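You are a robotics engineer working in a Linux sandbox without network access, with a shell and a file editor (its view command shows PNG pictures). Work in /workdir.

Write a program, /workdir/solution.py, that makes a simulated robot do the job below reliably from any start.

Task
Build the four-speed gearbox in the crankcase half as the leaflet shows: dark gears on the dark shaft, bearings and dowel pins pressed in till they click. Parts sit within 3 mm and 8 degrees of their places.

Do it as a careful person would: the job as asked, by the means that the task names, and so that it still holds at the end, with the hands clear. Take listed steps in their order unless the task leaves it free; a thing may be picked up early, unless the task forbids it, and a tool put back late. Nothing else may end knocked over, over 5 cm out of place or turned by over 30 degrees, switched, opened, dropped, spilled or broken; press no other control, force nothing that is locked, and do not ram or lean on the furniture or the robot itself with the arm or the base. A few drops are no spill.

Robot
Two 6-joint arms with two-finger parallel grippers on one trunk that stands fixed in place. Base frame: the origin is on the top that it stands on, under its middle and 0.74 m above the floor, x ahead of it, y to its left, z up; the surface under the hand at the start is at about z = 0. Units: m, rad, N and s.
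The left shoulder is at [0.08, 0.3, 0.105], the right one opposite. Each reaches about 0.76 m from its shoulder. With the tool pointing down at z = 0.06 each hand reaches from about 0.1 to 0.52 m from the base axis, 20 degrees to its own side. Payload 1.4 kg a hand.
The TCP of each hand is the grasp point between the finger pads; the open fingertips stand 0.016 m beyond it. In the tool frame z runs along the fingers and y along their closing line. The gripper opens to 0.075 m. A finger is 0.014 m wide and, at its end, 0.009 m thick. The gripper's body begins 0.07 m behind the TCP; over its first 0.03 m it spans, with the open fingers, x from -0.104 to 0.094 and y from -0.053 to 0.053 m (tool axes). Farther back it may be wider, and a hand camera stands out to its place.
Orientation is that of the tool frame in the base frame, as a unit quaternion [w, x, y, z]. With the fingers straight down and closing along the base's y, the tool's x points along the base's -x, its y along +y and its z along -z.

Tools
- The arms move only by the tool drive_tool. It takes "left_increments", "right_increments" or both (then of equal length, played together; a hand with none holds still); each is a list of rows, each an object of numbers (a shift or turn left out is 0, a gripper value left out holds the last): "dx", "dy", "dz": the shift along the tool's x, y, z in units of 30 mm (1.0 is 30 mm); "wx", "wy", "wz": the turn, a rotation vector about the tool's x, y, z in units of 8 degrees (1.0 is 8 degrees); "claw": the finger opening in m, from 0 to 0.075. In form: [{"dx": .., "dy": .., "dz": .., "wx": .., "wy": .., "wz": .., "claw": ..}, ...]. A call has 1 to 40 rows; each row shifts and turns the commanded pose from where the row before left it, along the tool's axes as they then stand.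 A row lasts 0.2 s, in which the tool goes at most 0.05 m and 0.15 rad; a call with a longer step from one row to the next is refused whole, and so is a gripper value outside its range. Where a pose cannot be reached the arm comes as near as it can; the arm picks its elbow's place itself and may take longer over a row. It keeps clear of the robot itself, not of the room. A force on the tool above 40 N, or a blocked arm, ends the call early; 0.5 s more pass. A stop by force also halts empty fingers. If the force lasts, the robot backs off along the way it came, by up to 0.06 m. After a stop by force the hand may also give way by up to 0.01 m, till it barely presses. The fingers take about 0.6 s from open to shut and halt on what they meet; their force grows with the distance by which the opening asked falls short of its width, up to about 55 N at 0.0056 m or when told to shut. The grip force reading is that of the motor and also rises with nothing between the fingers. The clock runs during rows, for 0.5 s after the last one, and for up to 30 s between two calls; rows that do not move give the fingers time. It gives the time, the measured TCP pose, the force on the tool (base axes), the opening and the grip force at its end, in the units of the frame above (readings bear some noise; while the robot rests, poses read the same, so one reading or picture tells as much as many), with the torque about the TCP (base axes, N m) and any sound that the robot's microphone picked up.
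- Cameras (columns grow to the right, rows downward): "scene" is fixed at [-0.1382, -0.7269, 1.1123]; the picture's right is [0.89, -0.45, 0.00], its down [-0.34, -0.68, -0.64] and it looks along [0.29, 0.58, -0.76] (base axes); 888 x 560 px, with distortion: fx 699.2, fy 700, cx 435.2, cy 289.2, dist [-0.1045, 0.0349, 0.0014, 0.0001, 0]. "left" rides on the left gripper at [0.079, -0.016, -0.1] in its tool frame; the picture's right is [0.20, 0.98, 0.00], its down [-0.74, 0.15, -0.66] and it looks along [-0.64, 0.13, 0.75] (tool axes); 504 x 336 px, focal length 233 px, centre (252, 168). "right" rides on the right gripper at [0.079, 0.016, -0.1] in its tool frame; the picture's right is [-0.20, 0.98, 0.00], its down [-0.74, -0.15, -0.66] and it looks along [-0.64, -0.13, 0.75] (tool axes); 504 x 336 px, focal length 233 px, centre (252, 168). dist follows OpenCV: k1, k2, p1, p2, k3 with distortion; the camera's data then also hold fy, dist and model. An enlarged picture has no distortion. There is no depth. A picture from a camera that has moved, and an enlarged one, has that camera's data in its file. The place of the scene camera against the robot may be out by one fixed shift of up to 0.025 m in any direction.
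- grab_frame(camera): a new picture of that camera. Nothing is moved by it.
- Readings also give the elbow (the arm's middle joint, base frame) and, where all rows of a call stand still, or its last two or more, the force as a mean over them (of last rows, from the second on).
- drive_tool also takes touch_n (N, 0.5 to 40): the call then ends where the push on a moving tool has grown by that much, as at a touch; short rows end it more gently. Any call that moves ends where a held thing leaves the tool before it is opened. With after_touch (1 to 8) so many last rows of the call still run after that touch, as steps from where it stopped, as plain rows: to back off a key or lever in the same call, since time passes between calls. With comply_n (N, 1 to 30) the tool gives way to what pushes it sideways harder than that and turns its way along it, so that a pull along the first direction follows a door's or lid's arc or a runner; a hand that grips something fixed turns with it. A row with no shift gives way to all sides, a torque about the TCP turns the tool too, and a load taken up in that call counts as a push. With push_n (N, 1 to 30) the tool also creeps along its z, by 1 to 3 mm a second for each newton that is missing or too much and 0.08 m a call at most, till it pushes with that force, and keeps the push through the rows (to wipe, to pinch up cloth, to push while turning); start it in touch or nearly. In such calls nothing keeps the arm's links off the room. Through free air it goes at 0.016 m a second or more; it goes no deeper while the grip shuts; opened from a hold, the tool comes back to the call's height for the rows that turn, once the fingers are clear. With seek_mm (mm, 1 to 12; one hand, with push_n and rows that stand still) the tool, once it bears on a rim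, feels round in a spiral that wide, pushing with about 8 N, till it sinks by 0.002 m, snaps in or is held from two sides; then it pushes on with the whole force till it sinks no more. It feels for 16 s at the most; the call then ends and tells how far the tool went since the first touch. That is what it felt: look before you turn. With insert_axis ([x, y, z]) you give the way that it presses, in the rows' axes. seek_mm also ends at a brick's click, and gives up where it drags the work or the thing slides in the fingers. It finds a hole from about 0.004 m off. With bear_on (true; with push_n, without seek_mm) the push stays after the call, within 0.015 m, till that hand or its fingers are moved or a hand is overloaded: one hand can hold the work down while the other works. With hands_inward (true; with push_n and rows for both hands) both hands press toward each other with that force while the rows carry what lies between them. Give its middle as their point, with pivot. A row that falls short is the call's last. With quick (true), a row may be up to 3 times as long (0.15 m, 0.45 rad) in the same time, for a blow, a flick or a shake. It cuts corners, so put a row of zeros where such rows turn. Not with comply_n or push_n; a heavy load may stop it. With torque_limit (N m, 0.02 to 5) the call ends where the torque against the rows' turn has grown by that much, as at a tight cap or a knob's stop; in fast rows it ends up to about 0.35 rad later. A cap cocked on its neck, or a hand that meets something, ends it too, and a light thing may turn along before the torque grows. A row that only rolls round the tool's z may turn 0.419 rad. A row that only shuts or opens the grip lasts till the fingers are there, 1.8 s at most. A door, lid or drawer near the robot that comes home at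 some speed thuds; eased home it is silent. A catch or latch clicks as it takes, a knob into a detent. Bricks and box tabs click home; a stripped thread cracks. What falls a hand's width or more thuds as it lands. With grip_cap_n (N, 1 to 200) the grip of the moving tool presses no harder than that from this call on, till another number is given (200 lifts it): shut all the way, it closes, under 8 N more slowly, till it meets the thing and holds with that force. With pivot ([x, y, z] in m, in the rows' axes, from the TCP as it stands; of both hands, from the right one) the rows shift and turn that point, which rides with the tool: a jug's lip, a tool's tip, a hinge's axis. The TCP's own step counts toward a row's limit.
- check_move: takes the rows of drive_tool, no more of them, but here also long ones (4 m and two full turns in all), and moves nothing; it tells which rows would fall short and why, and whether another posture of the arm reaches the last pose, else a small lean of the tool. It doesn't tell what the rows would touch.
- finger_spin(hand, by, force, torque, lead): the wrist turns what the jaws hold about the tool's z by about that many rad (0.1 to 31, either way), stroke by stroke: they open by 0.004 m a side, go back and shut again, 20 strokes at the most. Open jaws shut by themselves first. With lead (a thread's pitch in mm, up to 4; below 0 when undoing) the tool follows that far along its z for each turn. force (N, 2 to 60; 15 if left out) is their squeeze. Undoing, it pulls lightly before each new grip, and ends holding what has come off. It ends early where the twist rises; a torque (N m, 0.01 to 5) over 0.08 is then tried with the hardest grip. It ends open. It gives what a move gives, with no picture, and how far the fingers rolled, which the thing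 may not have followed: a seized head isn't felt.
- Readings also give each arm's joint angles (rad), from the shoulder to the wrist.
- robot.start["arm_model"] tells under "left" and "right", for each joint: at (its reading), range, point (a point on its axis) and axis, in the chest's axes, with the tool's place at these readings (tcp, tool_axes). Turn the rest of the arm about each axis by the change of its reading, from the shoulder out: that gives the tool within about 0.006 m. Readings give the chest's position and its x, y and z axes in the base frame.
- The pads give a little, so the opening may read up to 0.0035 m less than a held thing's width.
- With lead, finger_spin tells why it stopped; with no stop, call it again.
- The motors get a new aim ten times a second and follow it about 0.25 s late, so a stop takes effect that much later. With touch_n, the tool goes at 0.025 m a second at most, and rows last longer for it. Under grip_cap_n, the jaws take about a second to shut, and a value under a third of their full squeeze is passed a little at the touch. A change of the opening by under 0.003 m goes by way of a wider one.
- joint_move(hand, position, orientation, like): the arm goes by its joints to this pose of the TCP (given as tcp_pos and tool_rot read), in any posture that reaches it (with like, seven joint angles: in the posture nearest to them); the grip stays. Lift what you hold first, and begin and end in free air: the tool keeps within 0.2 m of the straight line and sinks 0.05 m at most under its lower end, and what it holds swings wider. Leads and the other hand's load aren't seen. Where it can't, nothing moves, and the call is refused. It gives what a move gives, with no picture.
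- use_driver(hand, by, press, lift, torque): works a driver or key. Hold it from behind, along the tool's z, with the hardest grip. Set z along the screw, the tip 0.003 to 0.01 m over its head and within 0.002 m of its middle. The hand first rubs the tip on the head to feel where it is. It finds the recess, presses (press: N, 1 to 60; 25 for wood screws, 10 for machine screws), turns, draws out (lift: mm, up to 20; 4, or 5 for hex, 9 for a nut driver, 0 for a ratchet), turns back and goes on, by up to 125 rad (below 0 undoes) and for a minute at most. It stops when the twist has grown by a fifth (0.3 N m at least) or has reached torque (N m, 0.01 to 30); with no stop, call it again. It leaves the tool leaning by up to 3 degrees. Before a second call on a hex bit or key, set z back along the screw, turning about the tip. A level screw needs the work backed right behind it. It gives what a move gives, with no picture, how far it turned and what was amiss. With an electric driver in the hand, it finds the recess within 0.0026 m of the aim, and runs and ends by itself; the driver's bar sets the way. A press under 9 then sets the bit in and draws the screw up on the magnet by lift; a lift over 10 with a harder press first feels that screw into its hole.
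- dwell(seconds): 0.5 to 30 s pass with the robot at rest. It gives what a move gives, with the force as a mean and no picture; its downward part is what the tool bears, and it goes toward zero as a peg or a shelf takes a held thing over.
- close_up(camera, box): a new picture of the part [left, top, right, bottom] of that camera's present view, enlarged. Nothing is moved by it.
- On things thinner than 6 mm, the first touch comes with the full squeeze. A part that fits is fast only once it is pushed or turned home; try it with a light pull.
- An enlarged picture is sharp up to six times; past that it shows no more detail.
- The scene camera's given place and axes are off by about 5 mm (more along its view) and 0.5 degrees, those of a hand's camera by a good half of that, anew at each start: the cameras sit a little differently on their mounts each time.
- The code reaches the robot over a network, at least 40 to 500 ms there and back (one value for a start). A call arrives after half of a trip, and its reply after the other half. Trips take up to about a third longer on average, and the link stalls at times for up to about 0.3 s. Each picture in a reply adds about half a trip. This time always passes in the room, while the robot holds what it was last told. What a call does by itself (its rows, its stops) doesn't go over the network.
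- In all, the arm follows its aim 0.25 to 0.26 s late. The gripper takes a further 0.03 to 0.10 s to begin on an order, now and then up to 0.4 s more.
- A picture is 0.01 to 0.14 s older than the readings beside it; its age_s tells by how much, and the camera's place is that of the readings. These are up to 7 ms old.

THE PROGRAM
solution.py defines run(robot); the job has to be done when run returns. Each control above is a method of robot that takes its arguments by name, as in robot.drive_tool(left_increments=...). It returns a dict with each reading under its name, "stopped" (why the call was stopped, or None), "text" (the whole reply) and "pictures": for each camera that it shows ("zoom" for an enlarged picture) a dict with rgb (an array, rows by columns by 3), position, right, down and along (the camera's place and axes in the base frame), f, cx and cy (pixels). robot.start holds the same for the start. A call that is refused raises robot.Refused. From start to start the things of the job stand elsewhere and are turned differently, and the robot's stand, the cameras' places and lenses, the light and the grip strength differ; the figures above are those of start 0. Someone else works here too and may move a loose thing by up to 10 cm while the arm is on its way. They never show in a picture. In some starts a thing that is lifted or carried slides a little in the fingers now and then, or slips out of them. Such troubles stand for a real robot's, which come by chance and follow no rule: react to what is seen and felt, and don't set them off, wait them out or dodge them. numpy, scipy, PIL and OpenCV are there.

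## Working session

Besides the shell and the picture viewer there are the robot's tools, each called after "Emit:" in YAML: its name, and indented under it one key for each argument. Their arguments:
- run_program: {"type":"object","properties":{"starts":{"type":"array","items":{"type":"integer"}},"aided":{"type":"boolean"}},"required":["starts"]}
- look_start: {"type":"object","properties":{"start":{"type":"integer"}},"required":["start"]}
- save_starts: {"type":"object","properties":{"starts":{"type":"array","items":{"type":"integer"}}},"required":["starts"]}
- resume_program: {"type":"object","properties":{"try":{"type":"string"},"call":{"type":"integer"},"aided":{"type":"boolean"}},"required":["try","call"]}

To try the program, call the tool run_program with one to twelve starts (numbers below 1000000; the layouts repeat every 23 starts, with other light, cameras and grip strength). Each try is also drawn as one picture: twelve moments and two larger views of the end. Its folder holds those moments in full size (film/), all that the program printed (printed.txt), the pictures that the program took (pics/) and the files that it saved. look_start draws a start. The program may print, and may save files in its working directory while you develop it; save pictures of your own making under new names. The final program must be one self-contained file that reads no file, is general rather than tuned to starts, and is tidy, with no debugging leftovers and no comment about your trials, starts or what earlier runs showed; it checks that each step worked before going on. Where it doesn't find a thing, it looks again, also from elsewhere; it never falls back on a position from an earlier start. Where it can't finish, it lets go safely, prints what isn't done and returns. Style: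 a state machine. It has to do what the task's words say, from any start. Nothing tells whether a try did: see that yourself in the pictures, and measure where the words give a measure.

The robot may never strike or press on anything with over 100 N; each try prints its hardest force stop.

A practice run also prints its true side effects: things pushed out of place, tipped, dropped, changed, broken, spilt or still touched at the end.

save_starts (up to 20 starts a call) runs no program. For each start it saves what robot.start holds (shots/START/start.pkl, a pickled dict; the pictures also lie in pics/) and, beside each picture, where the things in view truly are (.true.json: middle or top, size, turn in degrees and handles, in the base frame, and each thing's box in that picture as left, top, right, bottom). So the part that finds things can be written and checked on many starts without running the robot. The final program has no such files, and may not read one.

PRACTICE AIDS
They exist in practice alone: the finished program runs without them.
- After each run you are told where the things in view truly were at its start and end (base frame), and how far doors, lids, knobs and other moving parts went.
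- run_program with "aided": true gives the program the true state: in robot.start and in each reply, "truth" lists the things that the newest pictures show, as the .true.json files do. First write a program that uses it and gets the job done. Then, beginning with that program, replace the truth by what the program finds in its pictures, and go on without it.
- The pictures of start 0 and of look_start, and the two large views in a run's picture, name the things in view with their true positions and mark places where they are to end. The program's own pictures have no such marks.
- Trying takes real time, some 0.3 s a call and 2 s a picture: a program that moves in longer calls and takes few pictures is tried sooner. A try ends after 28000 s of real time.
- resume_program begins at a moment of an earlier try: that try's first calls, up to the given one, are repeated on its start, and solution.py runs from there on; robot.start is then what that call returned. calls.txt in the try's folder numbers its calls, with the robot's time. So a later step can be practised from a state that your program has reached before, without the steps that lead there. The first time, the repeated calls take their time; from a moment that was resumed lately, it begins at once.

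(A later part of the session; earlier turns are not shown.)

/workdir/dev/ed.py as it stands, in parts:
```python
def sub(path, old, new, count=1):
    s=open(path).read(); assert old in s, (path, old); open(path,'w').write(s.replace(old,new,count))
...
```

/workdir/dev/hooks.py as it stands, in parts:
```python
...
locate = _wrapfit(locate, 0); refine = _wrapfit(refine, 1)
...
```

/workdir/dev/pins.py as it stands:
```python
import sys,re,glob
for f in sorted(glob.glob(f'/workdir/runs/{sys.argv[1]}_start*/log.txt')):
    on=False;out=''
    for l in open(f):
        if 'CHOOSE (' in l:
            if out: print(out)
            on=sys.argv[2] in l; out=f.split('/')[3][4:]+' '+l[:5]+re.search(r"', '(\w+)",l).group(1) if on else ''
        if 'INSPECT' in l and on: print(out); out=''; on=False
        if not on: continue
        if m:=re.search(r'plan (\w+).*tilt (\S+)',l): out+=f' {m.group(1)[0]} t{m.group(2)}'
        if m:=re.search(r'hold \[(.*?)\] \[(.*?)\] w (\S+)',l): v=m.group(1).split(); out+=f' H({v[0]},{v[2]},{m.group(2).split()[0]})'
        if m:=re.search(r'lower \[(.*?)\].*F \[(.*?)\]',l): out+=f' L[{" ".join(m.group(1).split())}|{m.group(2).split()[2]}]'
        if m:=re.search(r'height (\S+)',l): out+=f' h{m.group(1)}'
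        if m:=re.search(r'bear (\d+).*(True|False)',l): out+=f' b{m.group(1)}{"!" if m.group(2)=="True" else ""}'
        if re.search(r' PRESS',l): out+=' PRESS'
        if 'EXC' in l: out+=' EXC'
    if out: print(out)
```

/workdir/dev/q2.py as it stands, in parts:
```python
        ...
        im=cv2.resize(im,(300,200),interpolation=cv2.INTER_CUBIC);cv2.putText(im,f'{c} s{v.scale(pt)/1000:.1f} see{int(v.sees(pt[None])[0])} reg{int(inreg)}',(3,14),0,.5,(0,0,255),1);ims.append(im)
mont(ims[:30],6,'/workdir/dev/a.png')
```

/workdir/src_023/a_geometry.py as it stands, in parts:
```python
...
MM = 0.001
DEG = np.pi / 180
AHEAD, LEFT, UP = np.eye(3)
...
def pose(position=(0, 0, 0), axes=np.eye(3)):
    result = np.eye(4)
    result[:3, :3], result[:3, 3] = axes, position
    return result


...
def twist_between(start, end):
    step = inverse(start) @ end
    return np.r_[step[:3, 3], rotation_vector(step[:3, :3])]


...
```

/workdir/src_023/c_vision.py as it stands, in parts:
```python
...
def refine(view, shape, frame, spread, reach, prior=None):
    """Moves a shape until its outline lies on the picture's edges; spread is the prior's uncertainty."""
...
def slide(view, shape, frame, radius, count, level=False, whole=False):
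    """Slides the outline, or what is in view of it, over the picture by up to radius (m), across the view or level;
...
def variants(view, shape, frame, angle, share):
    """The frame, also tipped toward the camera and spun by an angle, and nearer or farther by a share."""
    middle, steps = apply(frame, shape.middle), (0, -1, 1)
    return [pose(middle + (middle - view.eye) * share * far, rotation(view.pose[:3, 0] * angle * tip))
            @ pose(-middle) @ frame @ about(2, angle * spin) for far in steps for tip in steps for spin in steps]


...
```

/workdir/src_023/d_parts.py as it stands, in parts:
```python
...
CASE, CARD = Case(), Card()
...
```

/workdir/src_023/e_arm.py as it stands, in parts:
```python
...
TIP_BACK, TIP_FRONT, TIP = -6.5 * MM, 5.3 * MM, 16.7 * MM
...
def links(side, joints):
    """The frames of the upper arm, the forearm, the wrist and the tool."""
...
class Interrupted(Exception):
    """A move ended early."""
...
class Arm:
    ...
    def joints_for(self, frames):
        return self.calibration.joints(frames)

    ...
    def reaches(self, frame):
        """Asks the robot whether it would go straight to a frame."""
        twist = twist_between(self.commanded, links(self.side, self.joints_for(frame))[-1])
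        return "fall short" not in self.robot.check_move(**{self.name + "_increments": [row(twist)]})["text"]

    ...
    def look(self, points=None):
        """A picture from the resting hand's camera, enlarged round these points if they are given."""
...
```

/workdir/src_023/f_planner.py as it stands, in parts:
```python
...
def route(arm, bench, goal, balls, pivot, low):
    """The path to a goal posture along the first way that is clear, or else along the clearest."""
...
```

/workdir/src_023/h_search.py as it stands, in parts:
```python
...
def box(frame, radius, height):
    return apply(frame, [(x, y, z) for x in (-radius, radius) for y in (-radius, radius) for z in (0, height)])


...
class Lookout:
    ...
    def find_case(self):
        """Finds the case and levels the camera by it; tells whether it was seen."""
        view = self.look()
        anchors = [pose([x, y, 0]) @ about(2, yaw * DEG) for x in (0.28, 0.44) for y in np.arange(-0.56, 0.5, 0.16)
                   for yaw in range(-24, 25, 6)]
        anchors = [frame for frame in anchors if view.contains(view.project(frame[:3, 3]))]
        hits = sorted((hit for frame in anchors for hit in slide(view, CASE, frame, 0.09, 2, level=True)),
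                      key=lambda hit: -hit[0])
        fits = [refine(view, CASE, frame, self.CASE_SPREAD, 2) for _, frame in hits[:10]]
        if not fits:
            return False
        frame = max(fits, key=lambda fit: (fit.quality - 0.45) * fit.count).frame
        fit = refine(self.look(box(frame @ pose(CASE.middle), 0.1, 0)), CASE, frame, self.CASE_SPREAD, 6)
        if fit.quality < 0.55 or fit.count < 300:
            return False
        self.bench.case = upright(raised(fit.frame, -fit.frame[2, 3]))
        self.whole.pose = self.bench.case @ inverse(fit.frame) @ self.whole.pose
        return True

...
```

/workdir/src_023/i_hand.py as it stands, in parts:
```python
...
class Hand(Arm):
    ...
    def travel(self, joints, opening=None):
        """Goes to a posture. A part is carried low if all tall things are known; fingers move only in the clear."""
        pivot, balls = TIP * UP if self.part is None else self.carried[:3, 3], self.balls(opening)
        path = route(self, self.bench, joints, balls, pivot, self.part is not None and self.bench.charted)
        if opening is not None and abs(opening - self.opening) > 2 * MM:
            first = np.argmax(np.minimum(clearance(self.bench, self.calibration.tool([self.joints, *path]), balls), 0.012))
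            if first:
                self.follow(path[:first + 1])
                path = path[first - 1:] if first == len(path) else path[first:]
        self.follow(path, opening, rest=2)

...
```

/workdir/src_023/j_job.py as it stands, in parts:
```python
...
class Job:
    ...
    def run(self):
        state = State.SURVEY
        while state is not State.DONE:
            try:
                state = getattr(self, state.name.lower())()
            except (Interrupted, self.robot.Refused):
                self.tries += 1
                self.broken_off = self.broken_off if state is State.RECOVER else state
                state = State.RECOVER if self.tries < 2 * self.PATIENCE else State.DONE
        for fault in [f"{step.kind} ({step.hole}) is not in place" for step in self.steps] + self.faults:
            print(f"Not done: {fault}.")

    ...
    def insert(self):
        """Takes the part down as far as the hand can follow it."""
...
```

```bash
cd /workdir && cat > /tmp/e1.py <<'EOF'
import sys; sys.path.insert(0,'/workdir/dev')
from ed import sub
sub('src/h_search.py','''        hits = sorted((hit for frame in anchors for hit in slide(view, CASE, frame, 0.09, 2, level=True)),
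                      key=lambda hit: -hit[0])''','''        hits = sorted((hit for frame in anchors for hit in slide(view, CASE, frame, 0.09, 2, level=True, whole=True)),
                      key=lambda hit: -hit[0])''')
sub('src/h_search.py','''        frame = max(fits, key=lambda fit: (fit.quality - 0.45) * fit.count).frame
        fit = refine(self.look(box(frame @ pose(CASE.middle), 0.1, 0)), CASE, frame, self.CASE_SPREAD, 6)
''','''        frame = max(fits, key=lambda fit: (fit.quality - 0.3) * fit.count).frame
        view = self.look(box(frame @ pose(CASE.middle), 0.1, 0))
        fit = locate(view, CASE, frame, self.CASE_SPREAD, 6 * MM, 6, starts=variants(view, CASE, frame, 2 * DEG, 0.02))
''')
sub('src/e_arm.py','''        twist = twist_between(self.commanded, links(self.side, self.joints_for(frame))[-1])
        return "fall short"''','''        joints = self.joints_for(frame)
        if np.isnan(joints).any():
            return False
        twist = twist_between(self.commanded, links(self.side, joints)[-1])
        return "fall short"''')
sub('src/i_hand.py','''        pivot, balls = TIP * UP if self.part is None else self.carried[:3, 3], self.balls(opening)
        path = route(''','''        if np.isnan(joints).any():
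            raise Interrupted("out of reach")
        pivot, balls = TIP * UP if self.part is None else self.carried[:3, 3], self.balls(opening)
        path = route(''')
sub('src/j_job.py','''except (Interrupted, self.robot.Refused):
                self.tries += 1''','''except (Interrupted, ValueError, self.robot.Refused):
                self.tries += 1''')
EOF
python3 /tmp/e1.py && sed -n 120,200p dev/hooks.py && cat src/f_planner.py
```

```text
def truth_near(name, place):
    T = [t for t in _now["truth"] or [] if TRUE.get(t["name"], t["name"]) == name]
    if T:
        t = min(T, key=lambda t: np.linalg.norm(np.array(t["centre"][:2]) - place[:2]))
        return f"truth {mm(t['centre'])} tilt {t['tilt']} z {mm(t['foot_top_z'])}"
    return ""
def _wrapstate(name):
    fn = getattr(Job, name)
    def w(self):
        _now["job"] = self; n = 19 - len(self.steps)
        if name == "choose" and self.tries == 0: save_state(self)
        L(name.upper(), (self.step.kind, self.step.hole) if self.steps and name == "choose" else "")
        try:
            r = fn(self)
            if name == "grasp" and DROP.get(n, 1) < 0.3:
                h = self.hand; h.line(raised(h.tool, DROP.pop(n))); L("  TEST DROP"); h.grip(h.opening + 0.012); h.grip(0)
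        except Exception as e:
            L("  EXC", repr(e), [f"{f.name}:{f.lineno}" for f in traceback.extract_tb(e.__traceback__)][1:]); raise
        p, h = self.plan, self.hand
        if name == "search" and self.lost and self.steps: L("  lost", self.step.kind, [f"{mm(t['centre'])} tilt {t['tilt']}" for t in _now["seen"].get(self.step.kind, [])])
        if name in ("survey", "search"):
            L("  case", mm(self.bench.case[:3, 3]) if self.bench.case is not None else None, "card", mm(self.bench.card[:3, 3]) if self.bench.card is not None else None, "missing", self.missing())
            L("  ", "; ".join(f"{q.name}{'' if q.standing else ' LYING'}{' PROPPED' * q.propped} {mm(q.place[:2]).round()} {q.evidence:.0f}" for q in self.bench.loose))
        if name == "choose" and self.steps and p is not None and r is not State.SEARCH:
            L("  plan", p.hand.name, f"relay {mm(p.stop.place)} {p.stop.standing}" if p.stop else "", f"cost {p.cost:.1f} tilt {dg(np.arctan2(-p.hold[0, 2], -p.hold[2, 2]))} spin {dg(heading(p.spin[:2, 0]))} from {mm(p.part.place[:2])} {'' if p.part.standing else 'LYING'}")
        if name in ("grasp", "carry") and h.part is not None: L("  hold", mm(h.hold[:3, 3]), dg(h.hold[:2, 2]), "w", mm(h.opening), f"short {mm(self.short)} spin {dg(heading(self.goal[:2, 0]))}" if self.goal is not None else "")
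        if name in ("enter", "insert"): L("  height", mm(self.height()))
        if name in ("approach", "check"): L("  ", truth_near(p.part.name, p.part.place))
        if name == "inspect" and self.askew: L("  askew", self.askew[1].name, mm(self.askew[0]))
        if STOP_AFTER and name == "check" and 19 - len(self.steps) >= STOP_AFTER: return State.RETIRE
        return r
    setattr(Job, name, w)
for _s in State:
    if _s is not State.DONE: _wrapstate(_s.name.lower())
def save_state(job):
    n = 19 - len(job.steps)
    arms = [dict(values=a.calibration.values, covariance=a.calibration.covariance, learnt_at=a.calibration.learnt_at, mount=a.mount, stated=a.stated_mount, commanded=a.commanded, sag=a.sag, band=a.band) for a in job.hands]
    b = job.bench
    P = lambda parts: [(q.name, q.frame, q.evidence, q.brightness, q.propped) for q in parts]
    pickle.dump(dict(n=n, call=_now["call"], arms=arms, case=b.case, card=b.card, holder=b.holder, loose=P(b.loose), built=P(b.built), scene=job.lookout.whole.pose, arm=job.hand.name if job.hand else None), open(f"state{n:02d}.pkl", "wb"))
def run(robot):
    t0 = time.time(); job = Job(Spy(robot))
    import contextlib, io
    try:
        with contextlib.redirect_stdout(io.StringIO()) as out: job.run()
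        L(out.getvalue()[:300])
    finally:
        pickle.dump(job.robot.rec, open("rec.pkl", "wb"))
        for a in job.hands: L("calib", a.name, mm(a.sag), mm(a.band), dg(a.calibration.values[:13]), mm(a.calibration.values[13:16]), dg(a.calibration.values[16:19]))
        print("left", len(job.steps), "t", _now["t"], "real", round(time.time() - t0))
# ---------------------------------------------------------------- room to move

def column(frame, top, radius=0.0, half=(0.0, 0.0), slope=0.0):
    """An obstacle that rises from the bench: a rounded box in plan, whose top may slope along its x."""
    return [*frame[:2, 3], heading(frame[:2, 0]), *half, radius, top, slope]


def gaps(columns, balls):
    """How far each ball (x, y, z, radius) is beside and above each column."""
    x, y, yaw, half_u, half_v, radius, top, slope = columns.T.astype(np.float32)
    balls = balls.astype(np.float32)[..., None]
    dx, dy = balls[..., 0, :] - x, balls[..., 1, :] - y
    u, v = dx * np.cos(yaw) + dy * np.sin(yaw), dy * np.cos(yaw) - dx * np.sin(yaw)
    beside = np.hypot(np.maximum(np.abs(u) - half_u, 0), np.maximum(np.abs(v) - half_v, 0)) - radius
    above = balls[..., 2, :] - top - slope * np.clip(u, -half_u, half_u)
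    return beside - balls[..., 3, :], above - balls[..., 3, :]


def clearances(columns, beside, above):
    """The distance from each column to the nearest ball."""
    above = above / np.hypot(1, columns[:, 7]).astype(np.float32)
    return np.where(above > 0, np.hypot(np.maximum(beside, 0), above), np.maximum(beside, above)).min(-2)


@cache
def hand_balls(side, opening):
    """Balls that cover the fingers, the gripper's body and its camera, in the tool frame."""
    half, balls = opening / 2 / MM, []
    for z in (TIP / MM, 9, 2, -5, -12, -20, -28, -36, -45, -53):
        back, thick = (np.interp(z, [-61, TIP / MM], ends) for ends in ([-104, TIP_BACK / MM], [25, 7]))
        balls += [(x, sign * (half + y), z, 0) for x in np.linspace(back, 5, int((5 - back) / 11) + 2)
                  for y in (0, thick) for sign in (-1, 1)]
    wide = max(49, half + 21)
    balls += [(x, y, -66, 5) for x in np.linspace(-99, 5, 11) for y in np.linspace(-wide, wide, 11)]
    balls += [(x, y, -85, 10) for x in (-94, -47, 0) for y in (-43, 0, 43)]
    balls += [(-44, 0, z, 32) for z in (-110, -140)] + [(-44, 0, -175, 45), (79, -16 * side, -111, 17)]
    balls += [(x, -x * side / 5, -117, 6) for x in (0, 15, 30, 45, 58)]
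    return np.array(balls) * MM


def self_room(side, joints, balls):
    """How much nearer to the bases and to its own upper arm the robot would let a hand come in these postures."""
    upper, _, _, tool = links(side, joints)
    points = apply(tool, balls[:, :3])
    bases = np.maximum(np.abs(np.abs(points) - shoulder(1) * [1, 1, 0]) - [0.037, 0.105, 0.058], 0)
    beside = apply(inverse(upper), points)
    beside[..., 2] -= np.clip(beside[..., 2], 0, UPPER_ARM)
    return (np.minimum(np.linalg.norm(bases, axis=-1) - 0.005, np.linalg.norm(beside, axis=-1) - 0.047) - balls[:, 3]).min(-1)


def part_balls(shape, frame):
    balls = []
    for radius, low, high in shape.drums:
        if high - low > 3 * radius:
            balls += [(0, 0, z, radius) for z in np.linspace(low + radius, high - radius, 6)]
        else:
            balls += [(*point, 0) for z in (low, high) for point in circle(radius, z, np.inf)[0]]
    return moved_balls(frame, np.array(balls))


def moved_balls(frames, balls):
    centres = apply(frames, balls[:, :3])
    return np.concatenate([centres, np.broadcast_to(balls[:, 3:], centres[..., :1].shape)], -1)


class Bench:
    """What is known to be on the bench."""

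    def __init__(self):
        self.case = self.card = self.holder = None
        self.arms, self.loose, self.built = [], [], []

    @property
    def charted(self):
        """Whether it is known where all the long parts are."""
        known = [part.name for part in self.loose + self.built + [arm.part for arm in self.arms if arm.part]]
        return all(name in known for name, kind in KINDS.items() if kind.shape.height > 0.03)

    @contextmanager
    def changed(self, gone, steps=()):
        """For a while, the bench is as it would be with some loose parts gone and some steps done."""
        loose, built = self.loose, self.built
        self.loose = [part for part in loose if part not in gone]
        self.built = built + [Part(step.kind, self.case @ step.spot) for step in steps]
        yield
        self.loose, self.built = loose, built

    def columns(self, *without):
        """All obstacles, the bench itself first and then the robot's trunk and bases. What topples easily gets a berth."""
        columns = [column(np.eye(4), 0, 5.0), column(np.eye(4), 1.0, 0.055)]
        for arm in self.arms:
            columns += [column(arm.foot, 0.2, 0.04), column(arm.foot, 0.004, 0.01, (0.014, 0.08))]
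        if self.case is None:
            return np.array(columns)
        x, y, half_x, half_y, top = np.array(Case.BOARD) * MM
        columns.append(column(self.case @ pose([x, y, 0]), top, 2 * MM, (half_x - 2 * MM, half_y - 2 * MM)))
        columns.append(column(self.case @ pose([0.012, 0.007, 0]), Case.FLOOR * MM, 0.02, (0.04, 0.064)))
        for start, end in zip(CASE.outline * MM, np.roll(CASE.outline, 1, 0) * MM):
            wall = self.case @ pose([*(start + end) / 2, 0]) @ about(2, heading(end - start))
            columns.append(column(wall, Case.RIM * MM, 3 * MM, (np.linalg.norm(end - start) / 2, 0)))
        for hole, (_, _, top, _, radius) in Case.HOLES.items():
            columns.append(column(self.case @ CASE.spot(hole, 0), top * MM, radius * MM))
        columns.append(column(self.card @ pose(CARD.middle), CARD.middle[2] + 0.01, 5 * MM,
                              (Card.DEPTH / 2 * MM, Card.WIDTH / 2 * MM), (Card.HIGH - Card.LOW) / Card.DEPTH))
        columns.append(column(self.card @ pose([Card.DEPTH * MM + 0.22, 0, 0]), 2.0, 0.2, (0, 2.0)))
        if self.holder is not None:
            columns.append(column(self.holder, 0.015, 2 * MM, (0.11, 0.045)))
        for part in self.loose + self.built:
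            berth = 6 * MM * (part in self.loose and part.tidy and part.shape.height > 0.05 and not part.in_holder)
            for radius, low, high in [] if part in without else part.shape.drums:
                ends = apply(part.frame, [low * UP, high * UP])
                run = ends[1] - ends[0]
                columns.append(column(pose(ends.mean(0)) @ about(2, heading(run)),
                                      ends[:, 2].max() + radius * np.sin(lean(part.frame)) + berth, radius + berth,
                                      (np.hypot(*run[:2]) / 2, 0)))
        return np.array(columns)

    def room(self, places, without=None):
        """How far each of these places is from the nearest obstacle."""
        return gaps(self.columns(without)[1:], np.c_[places, np.zeros(len(places))])[0].min(1)

    def support(self, places, radius):
        """The height of what a thing of this radius would come to rest on at each of these places."""
        beside, above = gaps(self.columns(), np.c_[places * [1, 1, 0], np.full(len(places), radius)])
        return np.where(beside < 0, -above - radius, 0).max(1)

    def gaps_round(self, part):
        """The low obstacles, and how far a part's outline and its core are beside and above them."""
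        balls = np.vstack([part_balls(part.shape, part.frame), [*apply(part.frame, part.shape.middle), 8 * MM]])
        columns = self.columns(*(other for other in self.loose if other.name == part.name))
        columns = columns[columns[:, 6] < 0.19]
        return columns, *gaps(columns, balls)

    def bears(self, part):
        """Whether a part could rest where it seems to be: neither inside of something nor in the air."""
        if part.in_holder:
            return self.holder is None or np.linalg.norm(part.place - self.holder[:3, 3]) < 0.1
        return abs(clearances(*self.gaps_round(part)).min()) < 8 * MM

    def props(self, part):
        return not part.in_holder and bool(self.gaps_round(part)[1][:, 1:].min() < MM)

    def fixed_blockers(self):
        return [(CASE, self.case), (CARD, self.card)] + [(part.shape, part.frame) for part in self.built]

    def blockers(self, without=None):
        return [(CASE, self.case)] + [(part.shape, part.frame) for part in self.loose + self.built if part is not without]


def near(columns, points, distance):
    beside, _ = gaps(columns, np.c_[points, np.zeros(len(points))])
    return columns[beside.min(0) < distance]


def clearance(bench, frames, balls, without=None):
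    """For each of these tool frames, the distance from the balls to the nearest obstacle."""
    columns = near(bench.columns(without), frames[:, :3, 3], 0.17)
    return np.array([clearances(columns, *gaps(columns, moved_balls(frame, balls))).min() for frame in frames])


# ---------------------------------------------------------------- ways through the air

def aloft(arm, frame, height, radius=1.0, pivot=np.zeros(3)):
    """The joints that bring a point of a tool frame up to a height and in to a radius. The tool is pitched outward as
    needed; near the base it swings about the wrist and gives way outward as it rises."""
    point = apply(frame, pivot)
    outward = (point - shoulder(arm.side)) * [1, 1, 0]
    place = point - unit(outward) * max(np.linalg.norm(outward) - radius, 0) + max(height - point[2], 0) * UP
    facing = about(2, heading(outward))
    frames = pose(place) @ facing @ about(1, -np.arange(0, 80, 2) * DEG) @ facing.T @ pose(-point) @ frame
    wrists = (apply(frames, -TOOL) - shoulder(arm.side)) @ unit(outward)
    frames = shifted(frames, unit(outward), np.maximum(min(wrists[0], 0.2) - wrists, 0))
    frame = frames[np.argmax(np.minimum(joint_room(arm.joints_for(frames)), 0.04))]
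    joints = arm.joints_for(shifted(frame, unit(outward), np.linspace(0, min(0.6 * (place - point)[2], 0.05), 8)))
    room = np.minimum(self_room(arm.side, joints, hand_balls(arm.side, 0.055)), 0.015)
    return joints[np.argmax(np.nan_to_num(room, nan=-1) + np.minimum(joint_room(joints), 0.02))]


def ascent(arm, frame, height, pivot):
    """Postures that take a point of a tool frame straight up to a height."""
    start = apply(frame, pivot)[2]
    return [aloft(arm, frame, level, pivot=pivot) for level in np.linspace(start, max(height, start), 6)[1:]]


def paced(arm, stations, strides):
    """Postures along a path, one for each row; each station has a longest stride, toward which the pace eases."""
    frames = links(arm.side, stations)[-1]
    shifts = np.linalg.norm(np.diff(frames[:, :3, 3], axis=0), axis=1)
    turns = np.linalg.norm(np.diff(frames[:, :3, :3], axis=0), axis=(1, 2)) / np.sqrt(2)
    ways = np.r_[0, np.cumsum(np.maximum(shifts, 0.31 * turns) + 1e-9)]
    fine = np.linspace(0, ways[-1], 200)
    paces = np.minimum((strides + 0.7 * np.abs(fine[:, None] - ways)).min(1), 0.036)
    rows = np.cumsum(fine[1] / paces)
    stops = np.interp(np.linspace(0, rows[-1], int(rows[-1]) + 2)[1:], rows, fine)
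    return np.stack([np.interp(stops, ways, angles) for angles in stations.T], 1)


def high_way(arm, ends, goal, pivot, height, radius):
    """Postures that take a point of the tool up to a height, across within a radius and down again."""
    up, down = (ascent(arm, frame, height, pivot) for frame in ends)
    corners = [up[-1], *(aloft(arm, frame, height, radius, pivot) for frame in ends), down[-1]]
    across = [np.linspace(start, end, count, endpoint=False)[1:]
              for start, end, count in zip(corners, corners[1:], (5, 20, 5))]
    return np.vstack([arm.joints, *up, across[0], corners[1], across[1], corners[2], across[2], *down[::-1], goal])


def skimming(bench, frames, balls, pivot):
    """How high a point of the tool must be along these frames: rising in good time, and only once."""
    levels = apply(frames, pivot)[:, 2]
    beside, above = gaps(near(bench.columns(), frames[:, :3, 3], 0.17), moved_balls(frames, balls))
    heights = levels + np.where(beside < 0.035, 0.03 - above, -1).max((1, 2))
    heights[[0, -1]] = np.maximum(heights, levels)[[0, -1]]
    return np.minimum(np.maximum.accumulate(heights), np.maximum.accumulate(heights[::-1])[::-1])


def low_ways(arm, bench, ends, goal, balls, pivot, ceiling):
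    """Chains of postures that carry a part low over the bench, straight or in a bow, the lowest first."""
    straight = arm.calibration.tool(np.linspace(arm.joints, goal, 28))
    aside = np.cross(UP, ends[1, :3, 3] - ends[0, :3, 3])
    options = []
    for bow in (0, 0.15, -0.15, 0.3, -0.3):
        frames = shifted(straight, bow * aside, np.sin(np.linspace(0, np.pi, len(straight))))
        heights = skimming(bench, frames, balls, pivot)
        options.append((heights.mean() + 0.05 * abs(bow), frames, np.minimum(heights, ceiling)))
    for _, frames, heights in sorted(options, key=lambda option: option[0])[:3]:
        frames = raised(frames, heights - apply(frames, pivot)[:, 2])
        across = np.array([aloft(arm, frame, 0, pivot=pivot) for frame in frames])
        if joint_room(across).min() > 0.02:
            up, down = (ascent(arm, frame, height, pivot) for frame, height in zip(ends, heights[[0, -1]]))
            steps = [np.linspace(start, end, 3)[1:] for start, end in zip(across, across[1:])]
            yield np.vstack([arm.joints, *up, *steps, *down[::-1], goal])


def ways(arm, bench, ends, goal, balls, pivot, low):
    """Ever higher ways between two tool frames; the high ones pass above all loose things, known or not."""
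    points = apply(ends, pivot)
    hang = (points[:, 2] - apply(ends, balls[:, :3])[..., 2].min(1)).max()
    if np.linalg.norm((points[1] - points[0])[:2]) < 0.05:
        yield high_way(arm, ends, goal, pivot, points[:, 2].max(), 1.0)
    if low:
        yield from low_ways(arm, bench, ends, goal, balls, pivot, 0.16 + hang)
    for height in (0.135, 0.165, 0.2):
        for radius in (1.0, 0.33):
            yield high_way(arm, ends, goal, pivot, height + hang, radius)


def route(arm, bench, goal, balls, pivot, low):
    """The path to a goal posture along the first way that is clear, or else along the clearest."""
    ends = np.array([arm.tool, arm.calibration.tool(goal)])
    best, best_slack = None, -np.inf
    for stations in ways(arm, bench, ends, goal, balls, pivot, low):
        if np.isnan(stations).any():
            continue
        frames = arm.calibration.tool(stations)
        clear = np.minimum(clearance(bench, frames, balls), self_room(arm.side, stations, balls) + 0.02)
        distances = np.linalg.norm(frames[:, None, :3, 3] - ends[:, :3, 3], axis=-1)
        slack = (clear - np.minimum((clear[[0, -1]] - 3 * MM + 0.15 * distances).min(1), 0.025)).min()
        slack = min(slack, 0.3 * (joint_room(stations[1:]).min() + 0.01))
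        if slack > best_slack:
            strides = np.maximum(0.6 * clear, 8 * MM)
            strides[[0, -1]] = 8 * MM
            best, best_slack = paced(arm, stations, strides), slack
        if slack >= 0:
            break
    if best is None:
        raise Interrupted("no way there")
    return best


def vantage(arm, point, height, turn=0.0):
    """A posture from which the hand camera overlooks the bench round a point, from a side given by turn."""
    outward = (point - shoulder(arm.side)) * [1, 1, 0]
    distance = np.linalg.norm(outward)
    place = shoulder(arm.side) * [1, 1, 0] + unit(outward) * np.clip(distance, 0.28, 0.53)
    inward = about(1, 2.2 * max(0.28 - distance, 0))
    return aloft(arm, pose(place) @ about(2, heading(outward) + turn) @ pose([-0.13, 0, 0]) @ inward @ DOWN, height)
```

```bash
cd /workdir && cat src/g_choice.py && cat src/d_parts.py
```

```text
# ---------------------------------------------------------------- choosing how to handle a part

TILTS = np.array([-46, -40, -34, -28, -22, -16, -10, -5, 0, 5, 10, 15, 20, 25, 30, 34, 38, 42, 47, 52, 58]) * DEG
SPINS, LEAN = np.arange(-180, 180, 12) * DEG, 6.5 * DEG
PICK_PLAY, RELEASE_PLAY, MARGIN = 7 * MM, 4 * MM, 2.2 * MM
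LOOK_RISE, HOVER = 22 * MM, 5.5 * MM
AWKWARD, HOPELESS = 9.0, 60.0


def fingertips_at(point, tilt):
    """The tool frame that is tilted from straight down and has the lowest edge of its fingertips level with a point."""
    across = (-0.5 + 6 * np.sin(tilt)) * MM
    corner = max((TIP_BACK - across) * np.sin(tilt), (TIP_FRONT - across) * np.sin(tilt))
    return pose(point + corner * UP) @ about(1, -tilt) @ DOWN @ pose([-across, 0, -TIP])


def holds_of(part):
    """The poses in the tool frame that the part can have when it is gripped as it rests."""
    kind = part.kind
    if part.standing:
        return np.array([inverse(fingertips_at(kind.grip * UP, tilt)) for tilt in TILTS])
    lying = about(1, lean(part.frame)) if part.propped else kind.lying
    point = apply(lying, max(kind.grip + 2 * MM, kind.shape.height / 2) * UP)
    point[2] = point[2] - 4 * MM if part.propped else max(point[2] - 9 * MM, 2.4 * MM)
    return np.array([inverse(pose(point) @ about(2, turn) @ fingertips_at(np.zeros(3), tilt)) @ lying
                     for turn in (0, np.pi) for tilt in TILTS[TILTS > -30 * DEG]])


def cramped_holds(part):
    """More holds for a low part close to an arm's base: the hand leans to either side and stays a little back."""
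    lift = 0.7 * np.sin(LEAN) * (pick_opening(part.kind) / 2 + 5 * MM)
    point = np.array([0.13 * part.shape.radius, 0, part.kind.grip + lift])
    return np.array([inverse(pose(point) @ about(0, side * LEAN) @ fingertips_at(np.zeros(3), tilt))
                     for side in (-1, 1) for tilt in TILTS[TILTS < 20 * DEG]])


def pressing_holds(kind):
    """The same for a part whose top the lowest edge of the fingertips touches."""
    edges = np.interp(TILTS, [-4 * DEG, 4 * DEG], [TIP_BACK, TIP_FRONT])
    return np.array([inverse(pose(kind.shape.height * UP) @ about(1, -tilt) @ DOWN @ pose([-edge, 0, -TIP]))
                     for tilt, edge in zip(TILTS, edges)])


def pick_rise(part):
    """How far above its grip the hand stops to look at a part."""
    return (part.shape.height - part.kind.grip if part.standing else 2 * part.shape.radius) + LOOK_RISE


def pick_opening(kind):
    return min(kind.width + 2 * PICK_PLAY, WIDEST)


@dataclass
class Rating:
    """For each hold and each spin of a part: its frame, the cost, and how far above that frame the hand must stop."""
    frames: np.ndarray
    cost: np.ndarray
    short: np.ndarray


def rate(hand, seat, holds, opening, rise, sights, allowed, without=None):
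    """Rates the ways of holding a part at its seat. The hand may stop short of it by what is allowed, must be free to
    rise, and should see the sights."""
    seats = seat @ about(2, SPINS if stands(seat) else np.array([0, np.pi]))
    frames = seats @ inverse(holds)[:, None]
    joints, above_joints = hand.joints_for(frames), hand.joints_for(raised(frames, rise))
    room = np.minimum(joint_room(joints), joint_room(above_joints))
    for barred in hand.barred:
        room[np.linalg.norm((frames - barred)[..., :3, :] * [1, 1, 1, 20], axis=(-1, -2)) < 0.6] = -1
    cost, short = np.full(room.shape, np.inf), np.zeros(room.shape)
    columns, balls = near(hand.bench.columns(without), seat[None, :3, 3], 0.22), hand_balls(hand.side, opening)
    blockers = [(shape, inverse(frame)) for shape, frame in hand.bench.blockers(without)
                if np.linalg.norm(frame[:2, 3] - seat[:2, 3]) < 0.15]
    for index in zip(*np.nonzero(room > 0.03)):
        beside, above = gaps(columns, moved_balls(frames[index], balls))
        stops = [max(0.0, np.where(beside < margin, MARGIN - above, 0).max()) for margin in (MARGIN, 0.0)]
        spare = self_room(hand.side, np.array([joints[index], above_joints[index]]), balls).min()
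        if stops[1] > allowed or spare < -3 * MM:
            continue
        tight = stops[0] > allowed
        short[index] = stops[int(tight)]
        crowding = np.exp(-clearances(columns, beside, above + short[index]) / (6 * MM)).sum()
        camera = raised(frames[index], rise) @ hand.mount
        bearings = apply(inverse(camera), sights)
        hidden = np.any([(np.abs(bearings[:, :2]) > bearings[:, 2:] * [1.0, 0.68]).any(1)] + [
            shape.hides(apply(back, sights), apply(back, camera[:3, 3]), -MM) for shape, back in blockers], 0)
        cramped = 5 * np.exp(-spare / (6 * MM)) + np.exp((joints[index][0] - 1.3) / 0.09)
        twisted = (joints[index][5] / 2.5) ** 2 + (joints[index][4] - np.pi / 2) ** 2
        cost[index] = (3 * crowding + 10 * tight + 3 * short[index] / allowed + 4 * hidden.mean() + cramped + twisted
                       + 2 * np.exp(-room[index] / 0.06))
    return Rating(seats, cost, short)


def rate_loose(hand, part, holds, without, allowed=1.5 * MM):
    """Rates picking a part from where it rests on the bench, or setting it down there."""
    sights = apply(part.frame, circle(part.shape.drums[0][0], part.shape.height, np.inf)[0])
    allowed += 2.5 * MM * part.propped
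    return rate(hand, part.seat, holds, pick_opening(part.kind), pick_rise(part), sights, allowed, without)


def rate_step(hand, step, holds, slack=0.0):
    """Rates putting a part into its place in the case."""
    mouth = apply(CASE.spot(step.hole, step.entry), circle(8 * MM, 0, np.inf)[0])
    sights = apply(hand.bench.case, np.vstack([mouth, CASE.rim[0][::20]]))
    return rate(hand, hand.bench.case @ step.spot, holds, KINDS[step.kind].width + 2 * RELEASE_PLAY,
                step.depth + LOOK_RISE, sights, step.leeway + slack)


@dataclass
class Plan:
    """Which hand takes which part, how the part is spun and held there, and the stop on the bench if it needs one."""
    hand: Arm
    part: Part
    spin: np.ndarray
    hold: np.ndarray
    cost: float
    stop: Part = None

    @property
    def pick(self):
        return self.part.seat @ self.spin @ inverse(self.hold)


def combine(hand, part, holds, pick, put, final):
    """The cheapest plan that picks and puts with one and the same hold; the final put wants the hand near upright."""
    tilts = np.arctan2(-holds[:, 0, 2], -holds[:, 2, 2])
    awkward = ((tilts - 8 * DEG) / (18 * DEG)) ** 2 + final * (tilts / (30 * DEG)) ** 6 + 2 * (holds[:, 1, 2] / LEAN) ** 2
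    costs = pick.cost.min(1) + put.cost.min(1) + part.standing * awkward
    best = np.argmin(costs)
    return Plan(hand, part, inverse(part.seat) @ pick.frames[np.argmin(pick.cost[best])], holds[best], costs[best])


def stops_for(bench, part):
    """The part as it could be set down on free places between the arms; a lying one also turned in steps."""
    case = bench.case[:3, 3]
    places = grid((0.18, case[1] - 0.35), (0.44, case[1] + 0.35))[::4, ::4].reshape(-1, 3)
    reach = np.array([np.linalg.norm(places - arm.foot[:3, 3], axis=1) for arm in bench.arms])
    span = part.shape.radius if part.standing else part.shape.height / 2
    costs = reach.max(0) + (reach.min(0) < 0.19) + np.exp((span - bench.room(places, part)) / 0.02)
    stops = []
    for _ in range(3):
        place = places[np.argmin(costs)]
        costs = np.where(np.linalg.norm(places - place, axis=1) < 0.05, np.inf, costs)
        stops.append(Part(part.name, pose(place), part.evidence))
        if not part.standing:
            stops += [Part(part.name, pose(place) @ turn @ part.kind.lying, part.evidence)
                      for turn in about(2, np.arange(0, 360, 30) * DEG)]
    return stops


def drop_allowed(part):
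    """From how high a part may be let go on the bench."""
    return 0.025 if part.standing and not part.kind.tall else 2.5 * MM


def holds_for(bench, part):
    cramped = min(np.linalg.norm((part.place - arm.foot[:3, 3])[:2]) for arm in bench.arms) < 0.125
    low = part.tidy and part.shape.height < 0.03
    return np.vstack([holds_of(part), cramped_holds(part)]) if cramped and low else holds_of(part)


def plan_step(bench, step, parts, current, early=False):
    """The best way to bring one of these parts to its place, if need be by way of a stop on the bench; a part that is
    fetched early goes no farther than that."""
    puts = {}

    def direct(hand, part, without):
        holds = holds_for(bench, part)
        key = hand, holds.tobytes()
        if key not in puts:
            puts[key] = rate_step(hand, step, holds)
        return combine(hand, part, holds, rate_loose(hand, part, holds, without), puts[key], True)
    plans = [] if early else [direct(hand, part, part) for hand in bench.arms for part in parts]
    for part in parts if all(plan.cost > AWKWARD for plan in plans) else []:
        holds = holds_for(bench, part)
        picks = {hand: rate_loose(hand, part, holds, part) for hand in bench.arms}
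        for stop in stops_for(bench, part):
            onward = min(direct(hand, stop, part).cost for hand in bench.arms)
            for hand, pick in picks.items():
                plan = combine(hand, part, holds, pick, rate_loose(hand, stop, holds, part, drop_allowed(stop)), False)
                plan.cost, plan.stop = 0.6 * plan.cost + onward + 3, stop
                plans.append(plan)
    return min(plans, key=lambda plan: plan.cost + 0.5 * (plan.hand is not current))


def pick_cost(bench, part):
    return min(rate_loose(hand, part, holds_of(part), part).cost.min() for hand in bench.arms)


def hemmed_in(bench, steps):
    """The loose parts that the growing gearbox will make much harder to pick."""
    kinds, found = [step.kind for step in steps], []
    for part in bench.loose:
        if not part.in_holder and np.linalg.norm(part.place - apply(bench.case, CASE.middle)) < 0.17:
            earlier = steps[:kinds.index(part.name)]
            with bench.changed([other for other in bench.loose if other.name in kinds[:len(earlier)]], earlier):
                later = pick_cost(bench, part)
            if later > 5 and later > pick_cost(bench, part) + 2:
                found.append(part)
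    return found


def in_the_way(bench, part):
    """The loose parts that make a part much harder to pick."""
    cost, found = pick_cost(bench, part), []
    for other in bench.loose if cost > 4.5 else []:
        if other is not part and not other.in_holder and np.linalg.norm(other.place - part.place) < 0.13:
            with bench.changed([other]):
                if pick_cost(bench, part) < cost - (3 if other.kind.tall else 8):
                    found.append(other)
    return found
# ---------------------------------------------------------------- the kit (sizes in mm)

def gear(teeth):
    tip = 0.75 * teeth + 1.5
    collar = [(15.2, 10)] if tip > 19 else []
    return Turned([(8.8, 14.24), (9.56, 15), (11.74, 15), (12.45, 13.9), (12.45, 10), *collar, (tip, 10), (tip, 0),
                   (9.2, 0)], teeth)


def rod(radius, top, chamfer):
    return [(0, top), (radius - chamfer, top), (radius, top - chamfer)]


def pinion(radius, hub, teeth, spigot):
    tip = 0.75 * teeth + 1.5
    return [(radius, 24), (hub, 24), (hub, 19), (tip, 19), (tip, 9), (spigot, 9), (spigot, 1)]


# Ranges of log(red / green) and log(blue / green).
TINTS = {"grey": (-0.1, 0.17, -0.3, 0.12), "orange": (0.12, 1.2, -0.9, -0.05), "red": (0.4, 2.0, -0.6, 0.15),
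         "yellow": (-0.12, 0.33, -2.5, -0.4), "blue": (-1.5, -0.05, 0.15, 1.5), "bronze": (0.1, 0.9, -1.5, -0.42)}


@dataclass
class Kind:
    """A kind of part: the width and fingertip height of its grip, the circles (radius, height) that show its tint,
    and the tint of its flank. Its weight and how it lies when it has fallen over follow from its shape. A slight part
    is too small for its size in a picture to tell its distance."""
    shape: Turned
    width: float
    grip: float
    tint: str
    marks: list
    flank: str = "grey"

    def __post_init__(self):
        self.width, self.grip = self.width * MM, self.grip * MM
        self.marks = np.vstack([circle(radius, height, np.inf)[0][::2] for radius, height in self.marks]) * MM
        self.tall, self.slight = self.shape.height > 2 * self.shape.radius, self.shape.radius < 6 * MM
        radii, lows, highs = np.array(self.shape.drums).T
        volumes = np.pi * (radii ** 2 - self.shape.profile[0, 0] ** 2) * (highs - lows)
        self.weight = min(STEEL * volumes.sum(), 3.0)
        balance, angles = np.average((lows + highs) / 2, weights=volumes), np.arange(80, 100, 0.25) * DEG
        radii, heights = self.shape.profile.T
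        levels = (np.outer(np.sin(angles), radii) + np.outer(np.cos(angles), balance - heights)).max(1)
        self.lying = pose(levels.min() * UP) @ about(1, angles[np.argmin(levels)]) @ pose(-balance * UP)


def gear_kind(teeth, tint):
    return Kind(gear(teeth), 1.5 * teeth - 1, 2.5, tint, [(13.9, 10)] if teeth > 20 else [(12.45, 12)])


STEEL = 77e3
SHANK = [(5, 35), (5, 60), (5, 85)]
KINDS = {
    "bearing": Kind(ring(7.7, 16, 9, 0.8, marks=(10.0, 13.7)), 32, 4.3, "orange", [(11.85, 9)]),
    "main shaft": Kind(Turned(rod(8.5, 96, 1.4) + pinion(8.5, 10, 14, 7.4), 14), 17, 76, "grey", SHANK),
    "counter shaft": Kind(Turned(rod(8.5, 96, 1.4) + [(8.5, 9), (7.4, 9), (7.4, 1)]), 17, 76, "grey", SHANK),
    "kick shaft": Kind(Turned(rod(7, 109, 1.3) + pinion(7, 10.4, 22, 6), 22), 14, 85, "yellow", SHANK,
                       "yellow"),
    "white bright gear": gear_kind(40, "grey"),
    "red bright gear": gear_kind(34, "red"),
    "red dark gear": gear_kind(20, "red"),
    "yellow bright gear": gear_kind(30, "yellow"),
    "yellow dark gear": gear_kind(24, "yellow"),
    "blue bright gear": gear_kind(26, "blue"),
    "blue dark gear": gear_kind(28, "blue"),
    "spacer ring": Kind(ring(8.8, 13, 10, 0.8), 26, 2.5, "grey", [(10.9, 10)]),
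    "bronze bush": Kind(ring(8.8, 12, 14, 0.8), 24, 3, "bronze", [(8.8, 11), (10.4, 14), (12, 8)], "bronze"),
    "shift drum": Kind(Turned(rod(6, 81, 1.1) + [(6, 69), (15, 69), (16, 68), (16, 9), (6, 9), (6, 1)]), 32, 52,
                       "grey", [(11, 69), (10, 45)]),
    "dowel pin": Kind(Turned(rod(5, 22, 1.2) + [(5, 1.2)], spacing=1.0), 10, 13, "grey", [(2, 22)]),
}
HOLDER_FOOT, HOLDER_PITCH = 6 * MM, 55 * MM
IN_HOLDER = ("main shaft", "counter shaft")


def stands(frame):
    return lean(frame) < 45 * DEG


@dataclass(eq=False)
class Part:
    """A part where it was last seen, and how much speaks for it. A propped part rests on more than the bench."""
    name: str
    frame: np.ndarray
    evidence: float = 0.0
    brightness: float = 0.0
    propped: bool = False

    @property
    def kind(self):
        return KINDS[self.name]

    @property
    def shape(self):
        return self.kind.shape

    @property
    def standing(self):
        return stands(self.frame)

    @property
    def tidy(self):
        return self.standing and not self.propped

    @property
    def in_holder(self):
        return self.name in IN_HOLDER and self.tidy and self.frame[2, 3] > 0

    @property
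    def place(self):
        return apply(self.frame, self.shape.middle) * [1, 1, 0]

    @property
    def seat(self):
        """The part's frame, whichever way the part is spun about its axis."""
        return squared(self.frame, LEFT if self.standing else np.cross(UP, self.frame[:3, 2]))

    def resting(self, frame):
        """The pose nearest to a frame in which the part rests, at the height at which it stood."""
        if self.propped:
            return frame
        axis, grip = frame[:3, 2], self.kind.grip * UP
        rest = pose(self.frame[2, 3] * UP) if stands(frame) else about(2, heading(axis)) @ self.kind.lying
        return pose(rest[:3, 3] + (apply(frame, grip) - apply(rest, grip)) * [1, 1, 0],
                    swing(axis, rest[:3, 2]) @ frame[:3, :3])


class Card:
    """The leaflet's card. Its frame lies on the bench under the middle of its lower edge; it leans back along x."""
    WIDTH, DEPTH, LOW, HIGH = 420, 151, 14, 270
    middle = np.array([DEPTH, 0, LOW + HIGH]) / 2 * MM
    grain, teeth = 2 * MM, 0

    def __init__(self):
        left, right = ([(0, y, self.LOW), (self.DEPTH, y, self.HIGH)] for y in (self.WIDTH / 2, -self.WIDTH / 2))
        corners = np.array([*left, *right[::-1], left[0]])
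        self.outline = polyline(corners * MM, 6 * MM)
        self.hides = Convex(np.vstack([corners, corners * [1, 1, 0]])).hides

    def edges(self, eye):
        return self.outline


class Case:
    """The crankcase half. Its frame lies on the bench under the counter shaft, with y toward the main shaft."""
    FLOOR, SEAT, RIM, WALL = 26.0, 35.0, 51.0, 4.95
    CORNERS = [(-48.95, -75.85, 27), (54.4, -79.4, 27), (79.6, -1.95, 27), (69.2, 85.6, 27), (-49, 94.1, 27)]
    HOLES = {"main": (0, 40.5, SEAT, 16.35, 20.35), "counter": (0, 0, SEAT, 16.35, 20.35),
             "kick": (0, -47, SEAT, 6.25, 13), "drum": (48, 28.3, SEAT, 6.25, 13),
             "near pin": (-30, 90.3, RIM, 5.15, 9.5), "far pin": (50.1, -67.7, RIM, 5.15, 9.5)}
    BOARD = (14.3, 7, 81.3, 110, 19)
    middle = np.array([12, 7, 43]) * MM
    grain, teeth = 1.2 * MM, 0

    def __init__(self):
        outer, inner = rounded(self.CORNERS, 0), rounded(self.CORNERS, self.WALL)
        self.hull = Convex([(x, y, z) for x, y in outer for z in (0, self.RIM - 0.8)])
        x, y, half_x, half_y, top = self.BOARD
        self.board = Convex(list(product((x - half_x, x + half_x), (y - half_y, y + half_y), (-1, top - 1))))
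        self.window = Convex([(x, y, z) for x, y in inner for z in (0, 100)])
        self.collars = [(ring(bore, radius, 3, 0.9, spacing=2.5), np.array([x, y, top - 3]) * MM)
                        for x, y, top, bore, radius in self.HOLES.values()]
        self.bosses = [(post(radius, self.SEAT - 2.2), np.array([x, y, 0]) * MM)
                       for x, y, top, _, radius in self.HOLES.values() if top == self.SEAT]
        loops = [np.c_[line, np.full(len(line), self.RIM)] * MM for line in (outer, inner)]
        points, tangents = joined([polyline(np.vstack([loop, loop[:1]]), 3 * MM) for loop in loops])
        keep = np.all([np.hypot(*(points - foot)[:, :2].T) > collar.radius for collar, foot in self.collars], 0)
        self.rim = points[keep], tangents[keep]
        self.outline = rounded(self.CORNERS, self.WALL / 2)[np.arange(35) % 7 % 3 == 0]

    def edges(self, eye):
        curves = [self.rim]
        for collar, foot in self.collars:
            points, tangents = collar.edges(eye - foot)
            keep = points[:, 2] > 1.5 * MM
            points = points + foot
            if foot[2] < self.SEAT * MM:
                keep &= self.through_window(points, eye, 0.0)
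            else:
                in_wall = (self.hull.distance(points * [1, 1, 0.5]) < 0) & (self.window.distance(points) > 0)
                keep &= ~in_wall | (np.hypot(*(points - foot)[:, :2].T) < 7 * MM)
            curves.append((points[keep], tangents[keep]))
        return joined(curves)

    def through_window(self, points, eye, margin):
        share = (self.RIM * MM - points[:, 2:]) / np.maximum(eye[2] - points[:, 2:], 1e-6)
        return self.window.distance(points + np.maximum(share, 0) * (eye - points)) < -margin

    def hides(self, points, eye, margin):
        open_to_view = self.through_window(points, eye, margin) & (points[:, 2] > (self.FLOOR - 5) * MM)
        for boss, foot in self.bosses:
            open_to_view &= ~boss.hides(points - foot, eye - foot, margin)
        return self.hull.hides(points, eye, margin) & ~open_to_view | self.board.hides(points, eye, margin)

    def spot(self, hole, height):
        return pose(np.array([*self.HOLES[hole][:2], height]) * MM)


CASE, CARD = Case(), Card()


@dataclass
class Step:
    """One part of the leaflet: the heights of its foot when home and where it first meets its hole or shaft."""
    kind: str
    hole: str
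    home: float
    entry: float
    pressed: bool = False

    @property
    def threaded(self):
        return self.entry > Case.RIM

    @property
    def spot(self):
        return CASE.spot(self.hole, self.home)

    @property
    def depth(self):
        return (self.entry - self.home) * MM

    @property
    def leeway(self):
        """How far above its home the part may be let go."""
        return min(self.depth - 7 * MM, 0.03) if self.threaded else {"bearing": 8.5, "dowel pin": 3}.get(self.kind, 2) * MM


def leaflet_steps():
    floor, top = Case.FLOOR, Case.FLOOR + 96
    steps = [Step("bearing", hole, floor, Case.SEAT, pressed=True) for hole in ("main", "counter")]
    steps += [Step(hole + " shaft", hole, floor, Case.SEAT) for hole in ("main", "counter")]
    steps += [Step("white bright gear", "counter", floor + 9, top), Step("kick shaft", "kick", floor, Case.SEAT)]
    for colour, height in (("red", 24), ("yellow", 39), ("blue", 54)):
        steps += [Step(colour + " dark gear", "main", floor + height, top),
                  Step(colour + " bright gear", "counter", floor + height, top)]
    for kind, height in (("spacer ring", 69), ("bronze bush", 79)):
        steps += [Step(kind, hole, floor + height, top) for hole in ("main", "counter")]
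    steps.append(Step("shift drum", "drum", floor, Case.SEAT))
    return steps + [Step("dowel pin", hole, Case.RIM - 10, Case.RIM, pressed=True) for hole in ("near pin", "far pin")]
```

```bash
cd /workdir && python3 dev/pins.py 023 dowel | cut -c1-260 | head -60
```

```text
start24  751 near l t15.0 H(4.6,30.,-14.4) H(4.6,29.9,-14.4) L[-0.8 0. -2.8|4.3] h7.2 b10 b15! h-1.9
start24  778 far r t20.0 H(5.6,29.9,-19.2) H(5.7,30.,-19.2) L[-0.1 -1.3 -3.1|1.] h6.9 L[-0. -1.4 -3.4|0.9] L[1.5 -0.1 -9.1|-1.] h0.9 PRESS L[-0.1 -1. 0.1|1.1]
start26  607 near r t15.0 H(3.7,30.7,-13.9) H(3.8,30.7,-13.9) L[0.2 0.1 -5.9|-0.7] h4.1 b10! h0.3
start26  637 far r t-5.0 H(-3.2,29.6,5.6) H(-3.3,29.6,5.6) L[-1.5 1. -7.9|0.] h2.1 h2.2
start30  658 near r t20.0 H(8.2,30.5,-19.8) H(8.1,30.4,-19.8) L[0.9 0.2 -5.8|-0.8] h4.2 b10! h0.1
start30  683 far r t0.0 H(0.1,29.3,1.1) H(0.,29.4,1.1) L[0. 0.9 -1.8|3.1] L[-0.7 1.4 -8.5|1.5] h1.5 h1.6
start37  617 near r t25.0 H(9.4,30.1,-23.7) H(9.4,30.,-23.7) L[0.1 -0.1 -6.6|0.] h3.4 b10! h0.1
start37  646 far r t34.0 H(12.4,30.6,-32.6) H(12.4,30.6,-32.6) L[-0.2 0.6 -3.6|1.3] h6.4 b10 b15 L[0.5 0.9 5.5|-0.7] h15.5 L[-0.6 1. -4.5|1.9] h5.5 b10 b15 L[1.1 0.9 5.9|-0.3] h15.9 L[-1.3 -0.4 -4.5|2.1] h5.5 b10 b15 L[0.1 -0.9 5.6|-1.2] h32.3 H(12.3,30.5,-32.
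start37  830 far r t-5.0 H(-2.9,29.4,4.8) H(-2.9,29.5,4.8) L[-1. -0. -1.3|2.8] L[-0.6 0. -1.8|3.9] L[-1.2 1.2 -8.7|1.9] h1.3 h2.0
start39  619 near r t20.0 H(6.,28.9,-19.3) H(6.,28.9,-19.3) L[0.8 0.1 -6.5|-0.7] h3.5 b10! h0.1
start39  647 far r t5.0 H(0.9,29.8,-4.9) H(0.8,29.7,-4.9) L[0.5 0.7 -4.3|-0.3] h5.7 b10! h0.7
start40  696 near l t10.0 H(2.1,30.7,-9.4) H(2.1,30.6,-9.4) L[0.5 1.3 -7.2|0.] h2.8 b10! h1.3
start40  723 far r t25.0 H(9.,29.4,-24.1) H(9.7,29.8,-24.1) L[-0.2 0.2 -4.7|-0.7] h5.3 b10! h0.6
start43  654 near l t15.0 H(4.5,31.3,-14.7) H(4.7,31.4,-14.7) L[-0.7 -0.1 -6.2|0.8] h3.8 b10! h0.9
start43  685 far r t20.0 H(6.7,31.3,-19.7) H(6.8,31.4,-19.7) L[0.6 -0.7 -3.4|0.3] h6.6 b10! h-1.0
start44  735 near l t34.0 H(8.9,26.9,-31.7) H(9.,26.9,-31.7) L[-0.1 -0. 0.1|7.] L[0.2 -0.4 3.9|-0.8] h13.9 L[0.6 1.2 -5.7|0.1] h4.3 b10! h-0.3
start44  776 far r t30.0 H(9.9,29.9,-28.5) H(9.9,30.,-28.5) L[0.4 0.7 -3.1|1.] h6.9 b10! h0.1
start84  600 near r t20.0 H(6.1,30.5,-19.4) H(6.1,30.5,-19.4) L[0.3 -0.6 -3.2|3.6] h6.8 b10 b15 L[2.2 -0.2 5.6|-0.4] h15.6 L[-1.4 -0.3 -4.2|3.1] h5.8 b10 b15 L[0.9 0.1 6.|-0.5] h16.0 L[-0.7 -0.6 -4.3|2.2] h5.7 b10 b15 L[1.4 -0.1 5.9|0.3] h31.9 H(6.2,30.5,-19.4
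start84  658 far r t20.0 H(5.6,30.4,-19.4) H(5.6,30.5,-19.4) L[-0.1 0.5 -0.7|3.3] L[-0.2 0.2 -1.4|4.3] L[0.4 -0. 6.1|-0.4] h16.1 L[-0.9 -0.5 -2.4|2.4] L[-1.1 -0.8 -9.3|-0.6] h0.7 h0.7
start88  789 near l t15.0 H(4.4,30.3,-14.) H(4.4,30.3,-14.) L[0.8 0.7 -9.1|-0.5] h0.9 b10! h-0.6
start88  820 far r t20.0 H(6.6,28.9,-19.5) H(6.7,29.,-19.5) L[0.6 -0.4 -1.8|0.9] L[0.3 -0.1 -2.2|0.8] L[0.8 -0.2 -3.|1.6] h7.0 L[1. -0.2 -2.9|0.6] L[0.5 -0.1 -3.1|2.3] L[0.6 -0.3 -10.2|0.1] h-0.2
```

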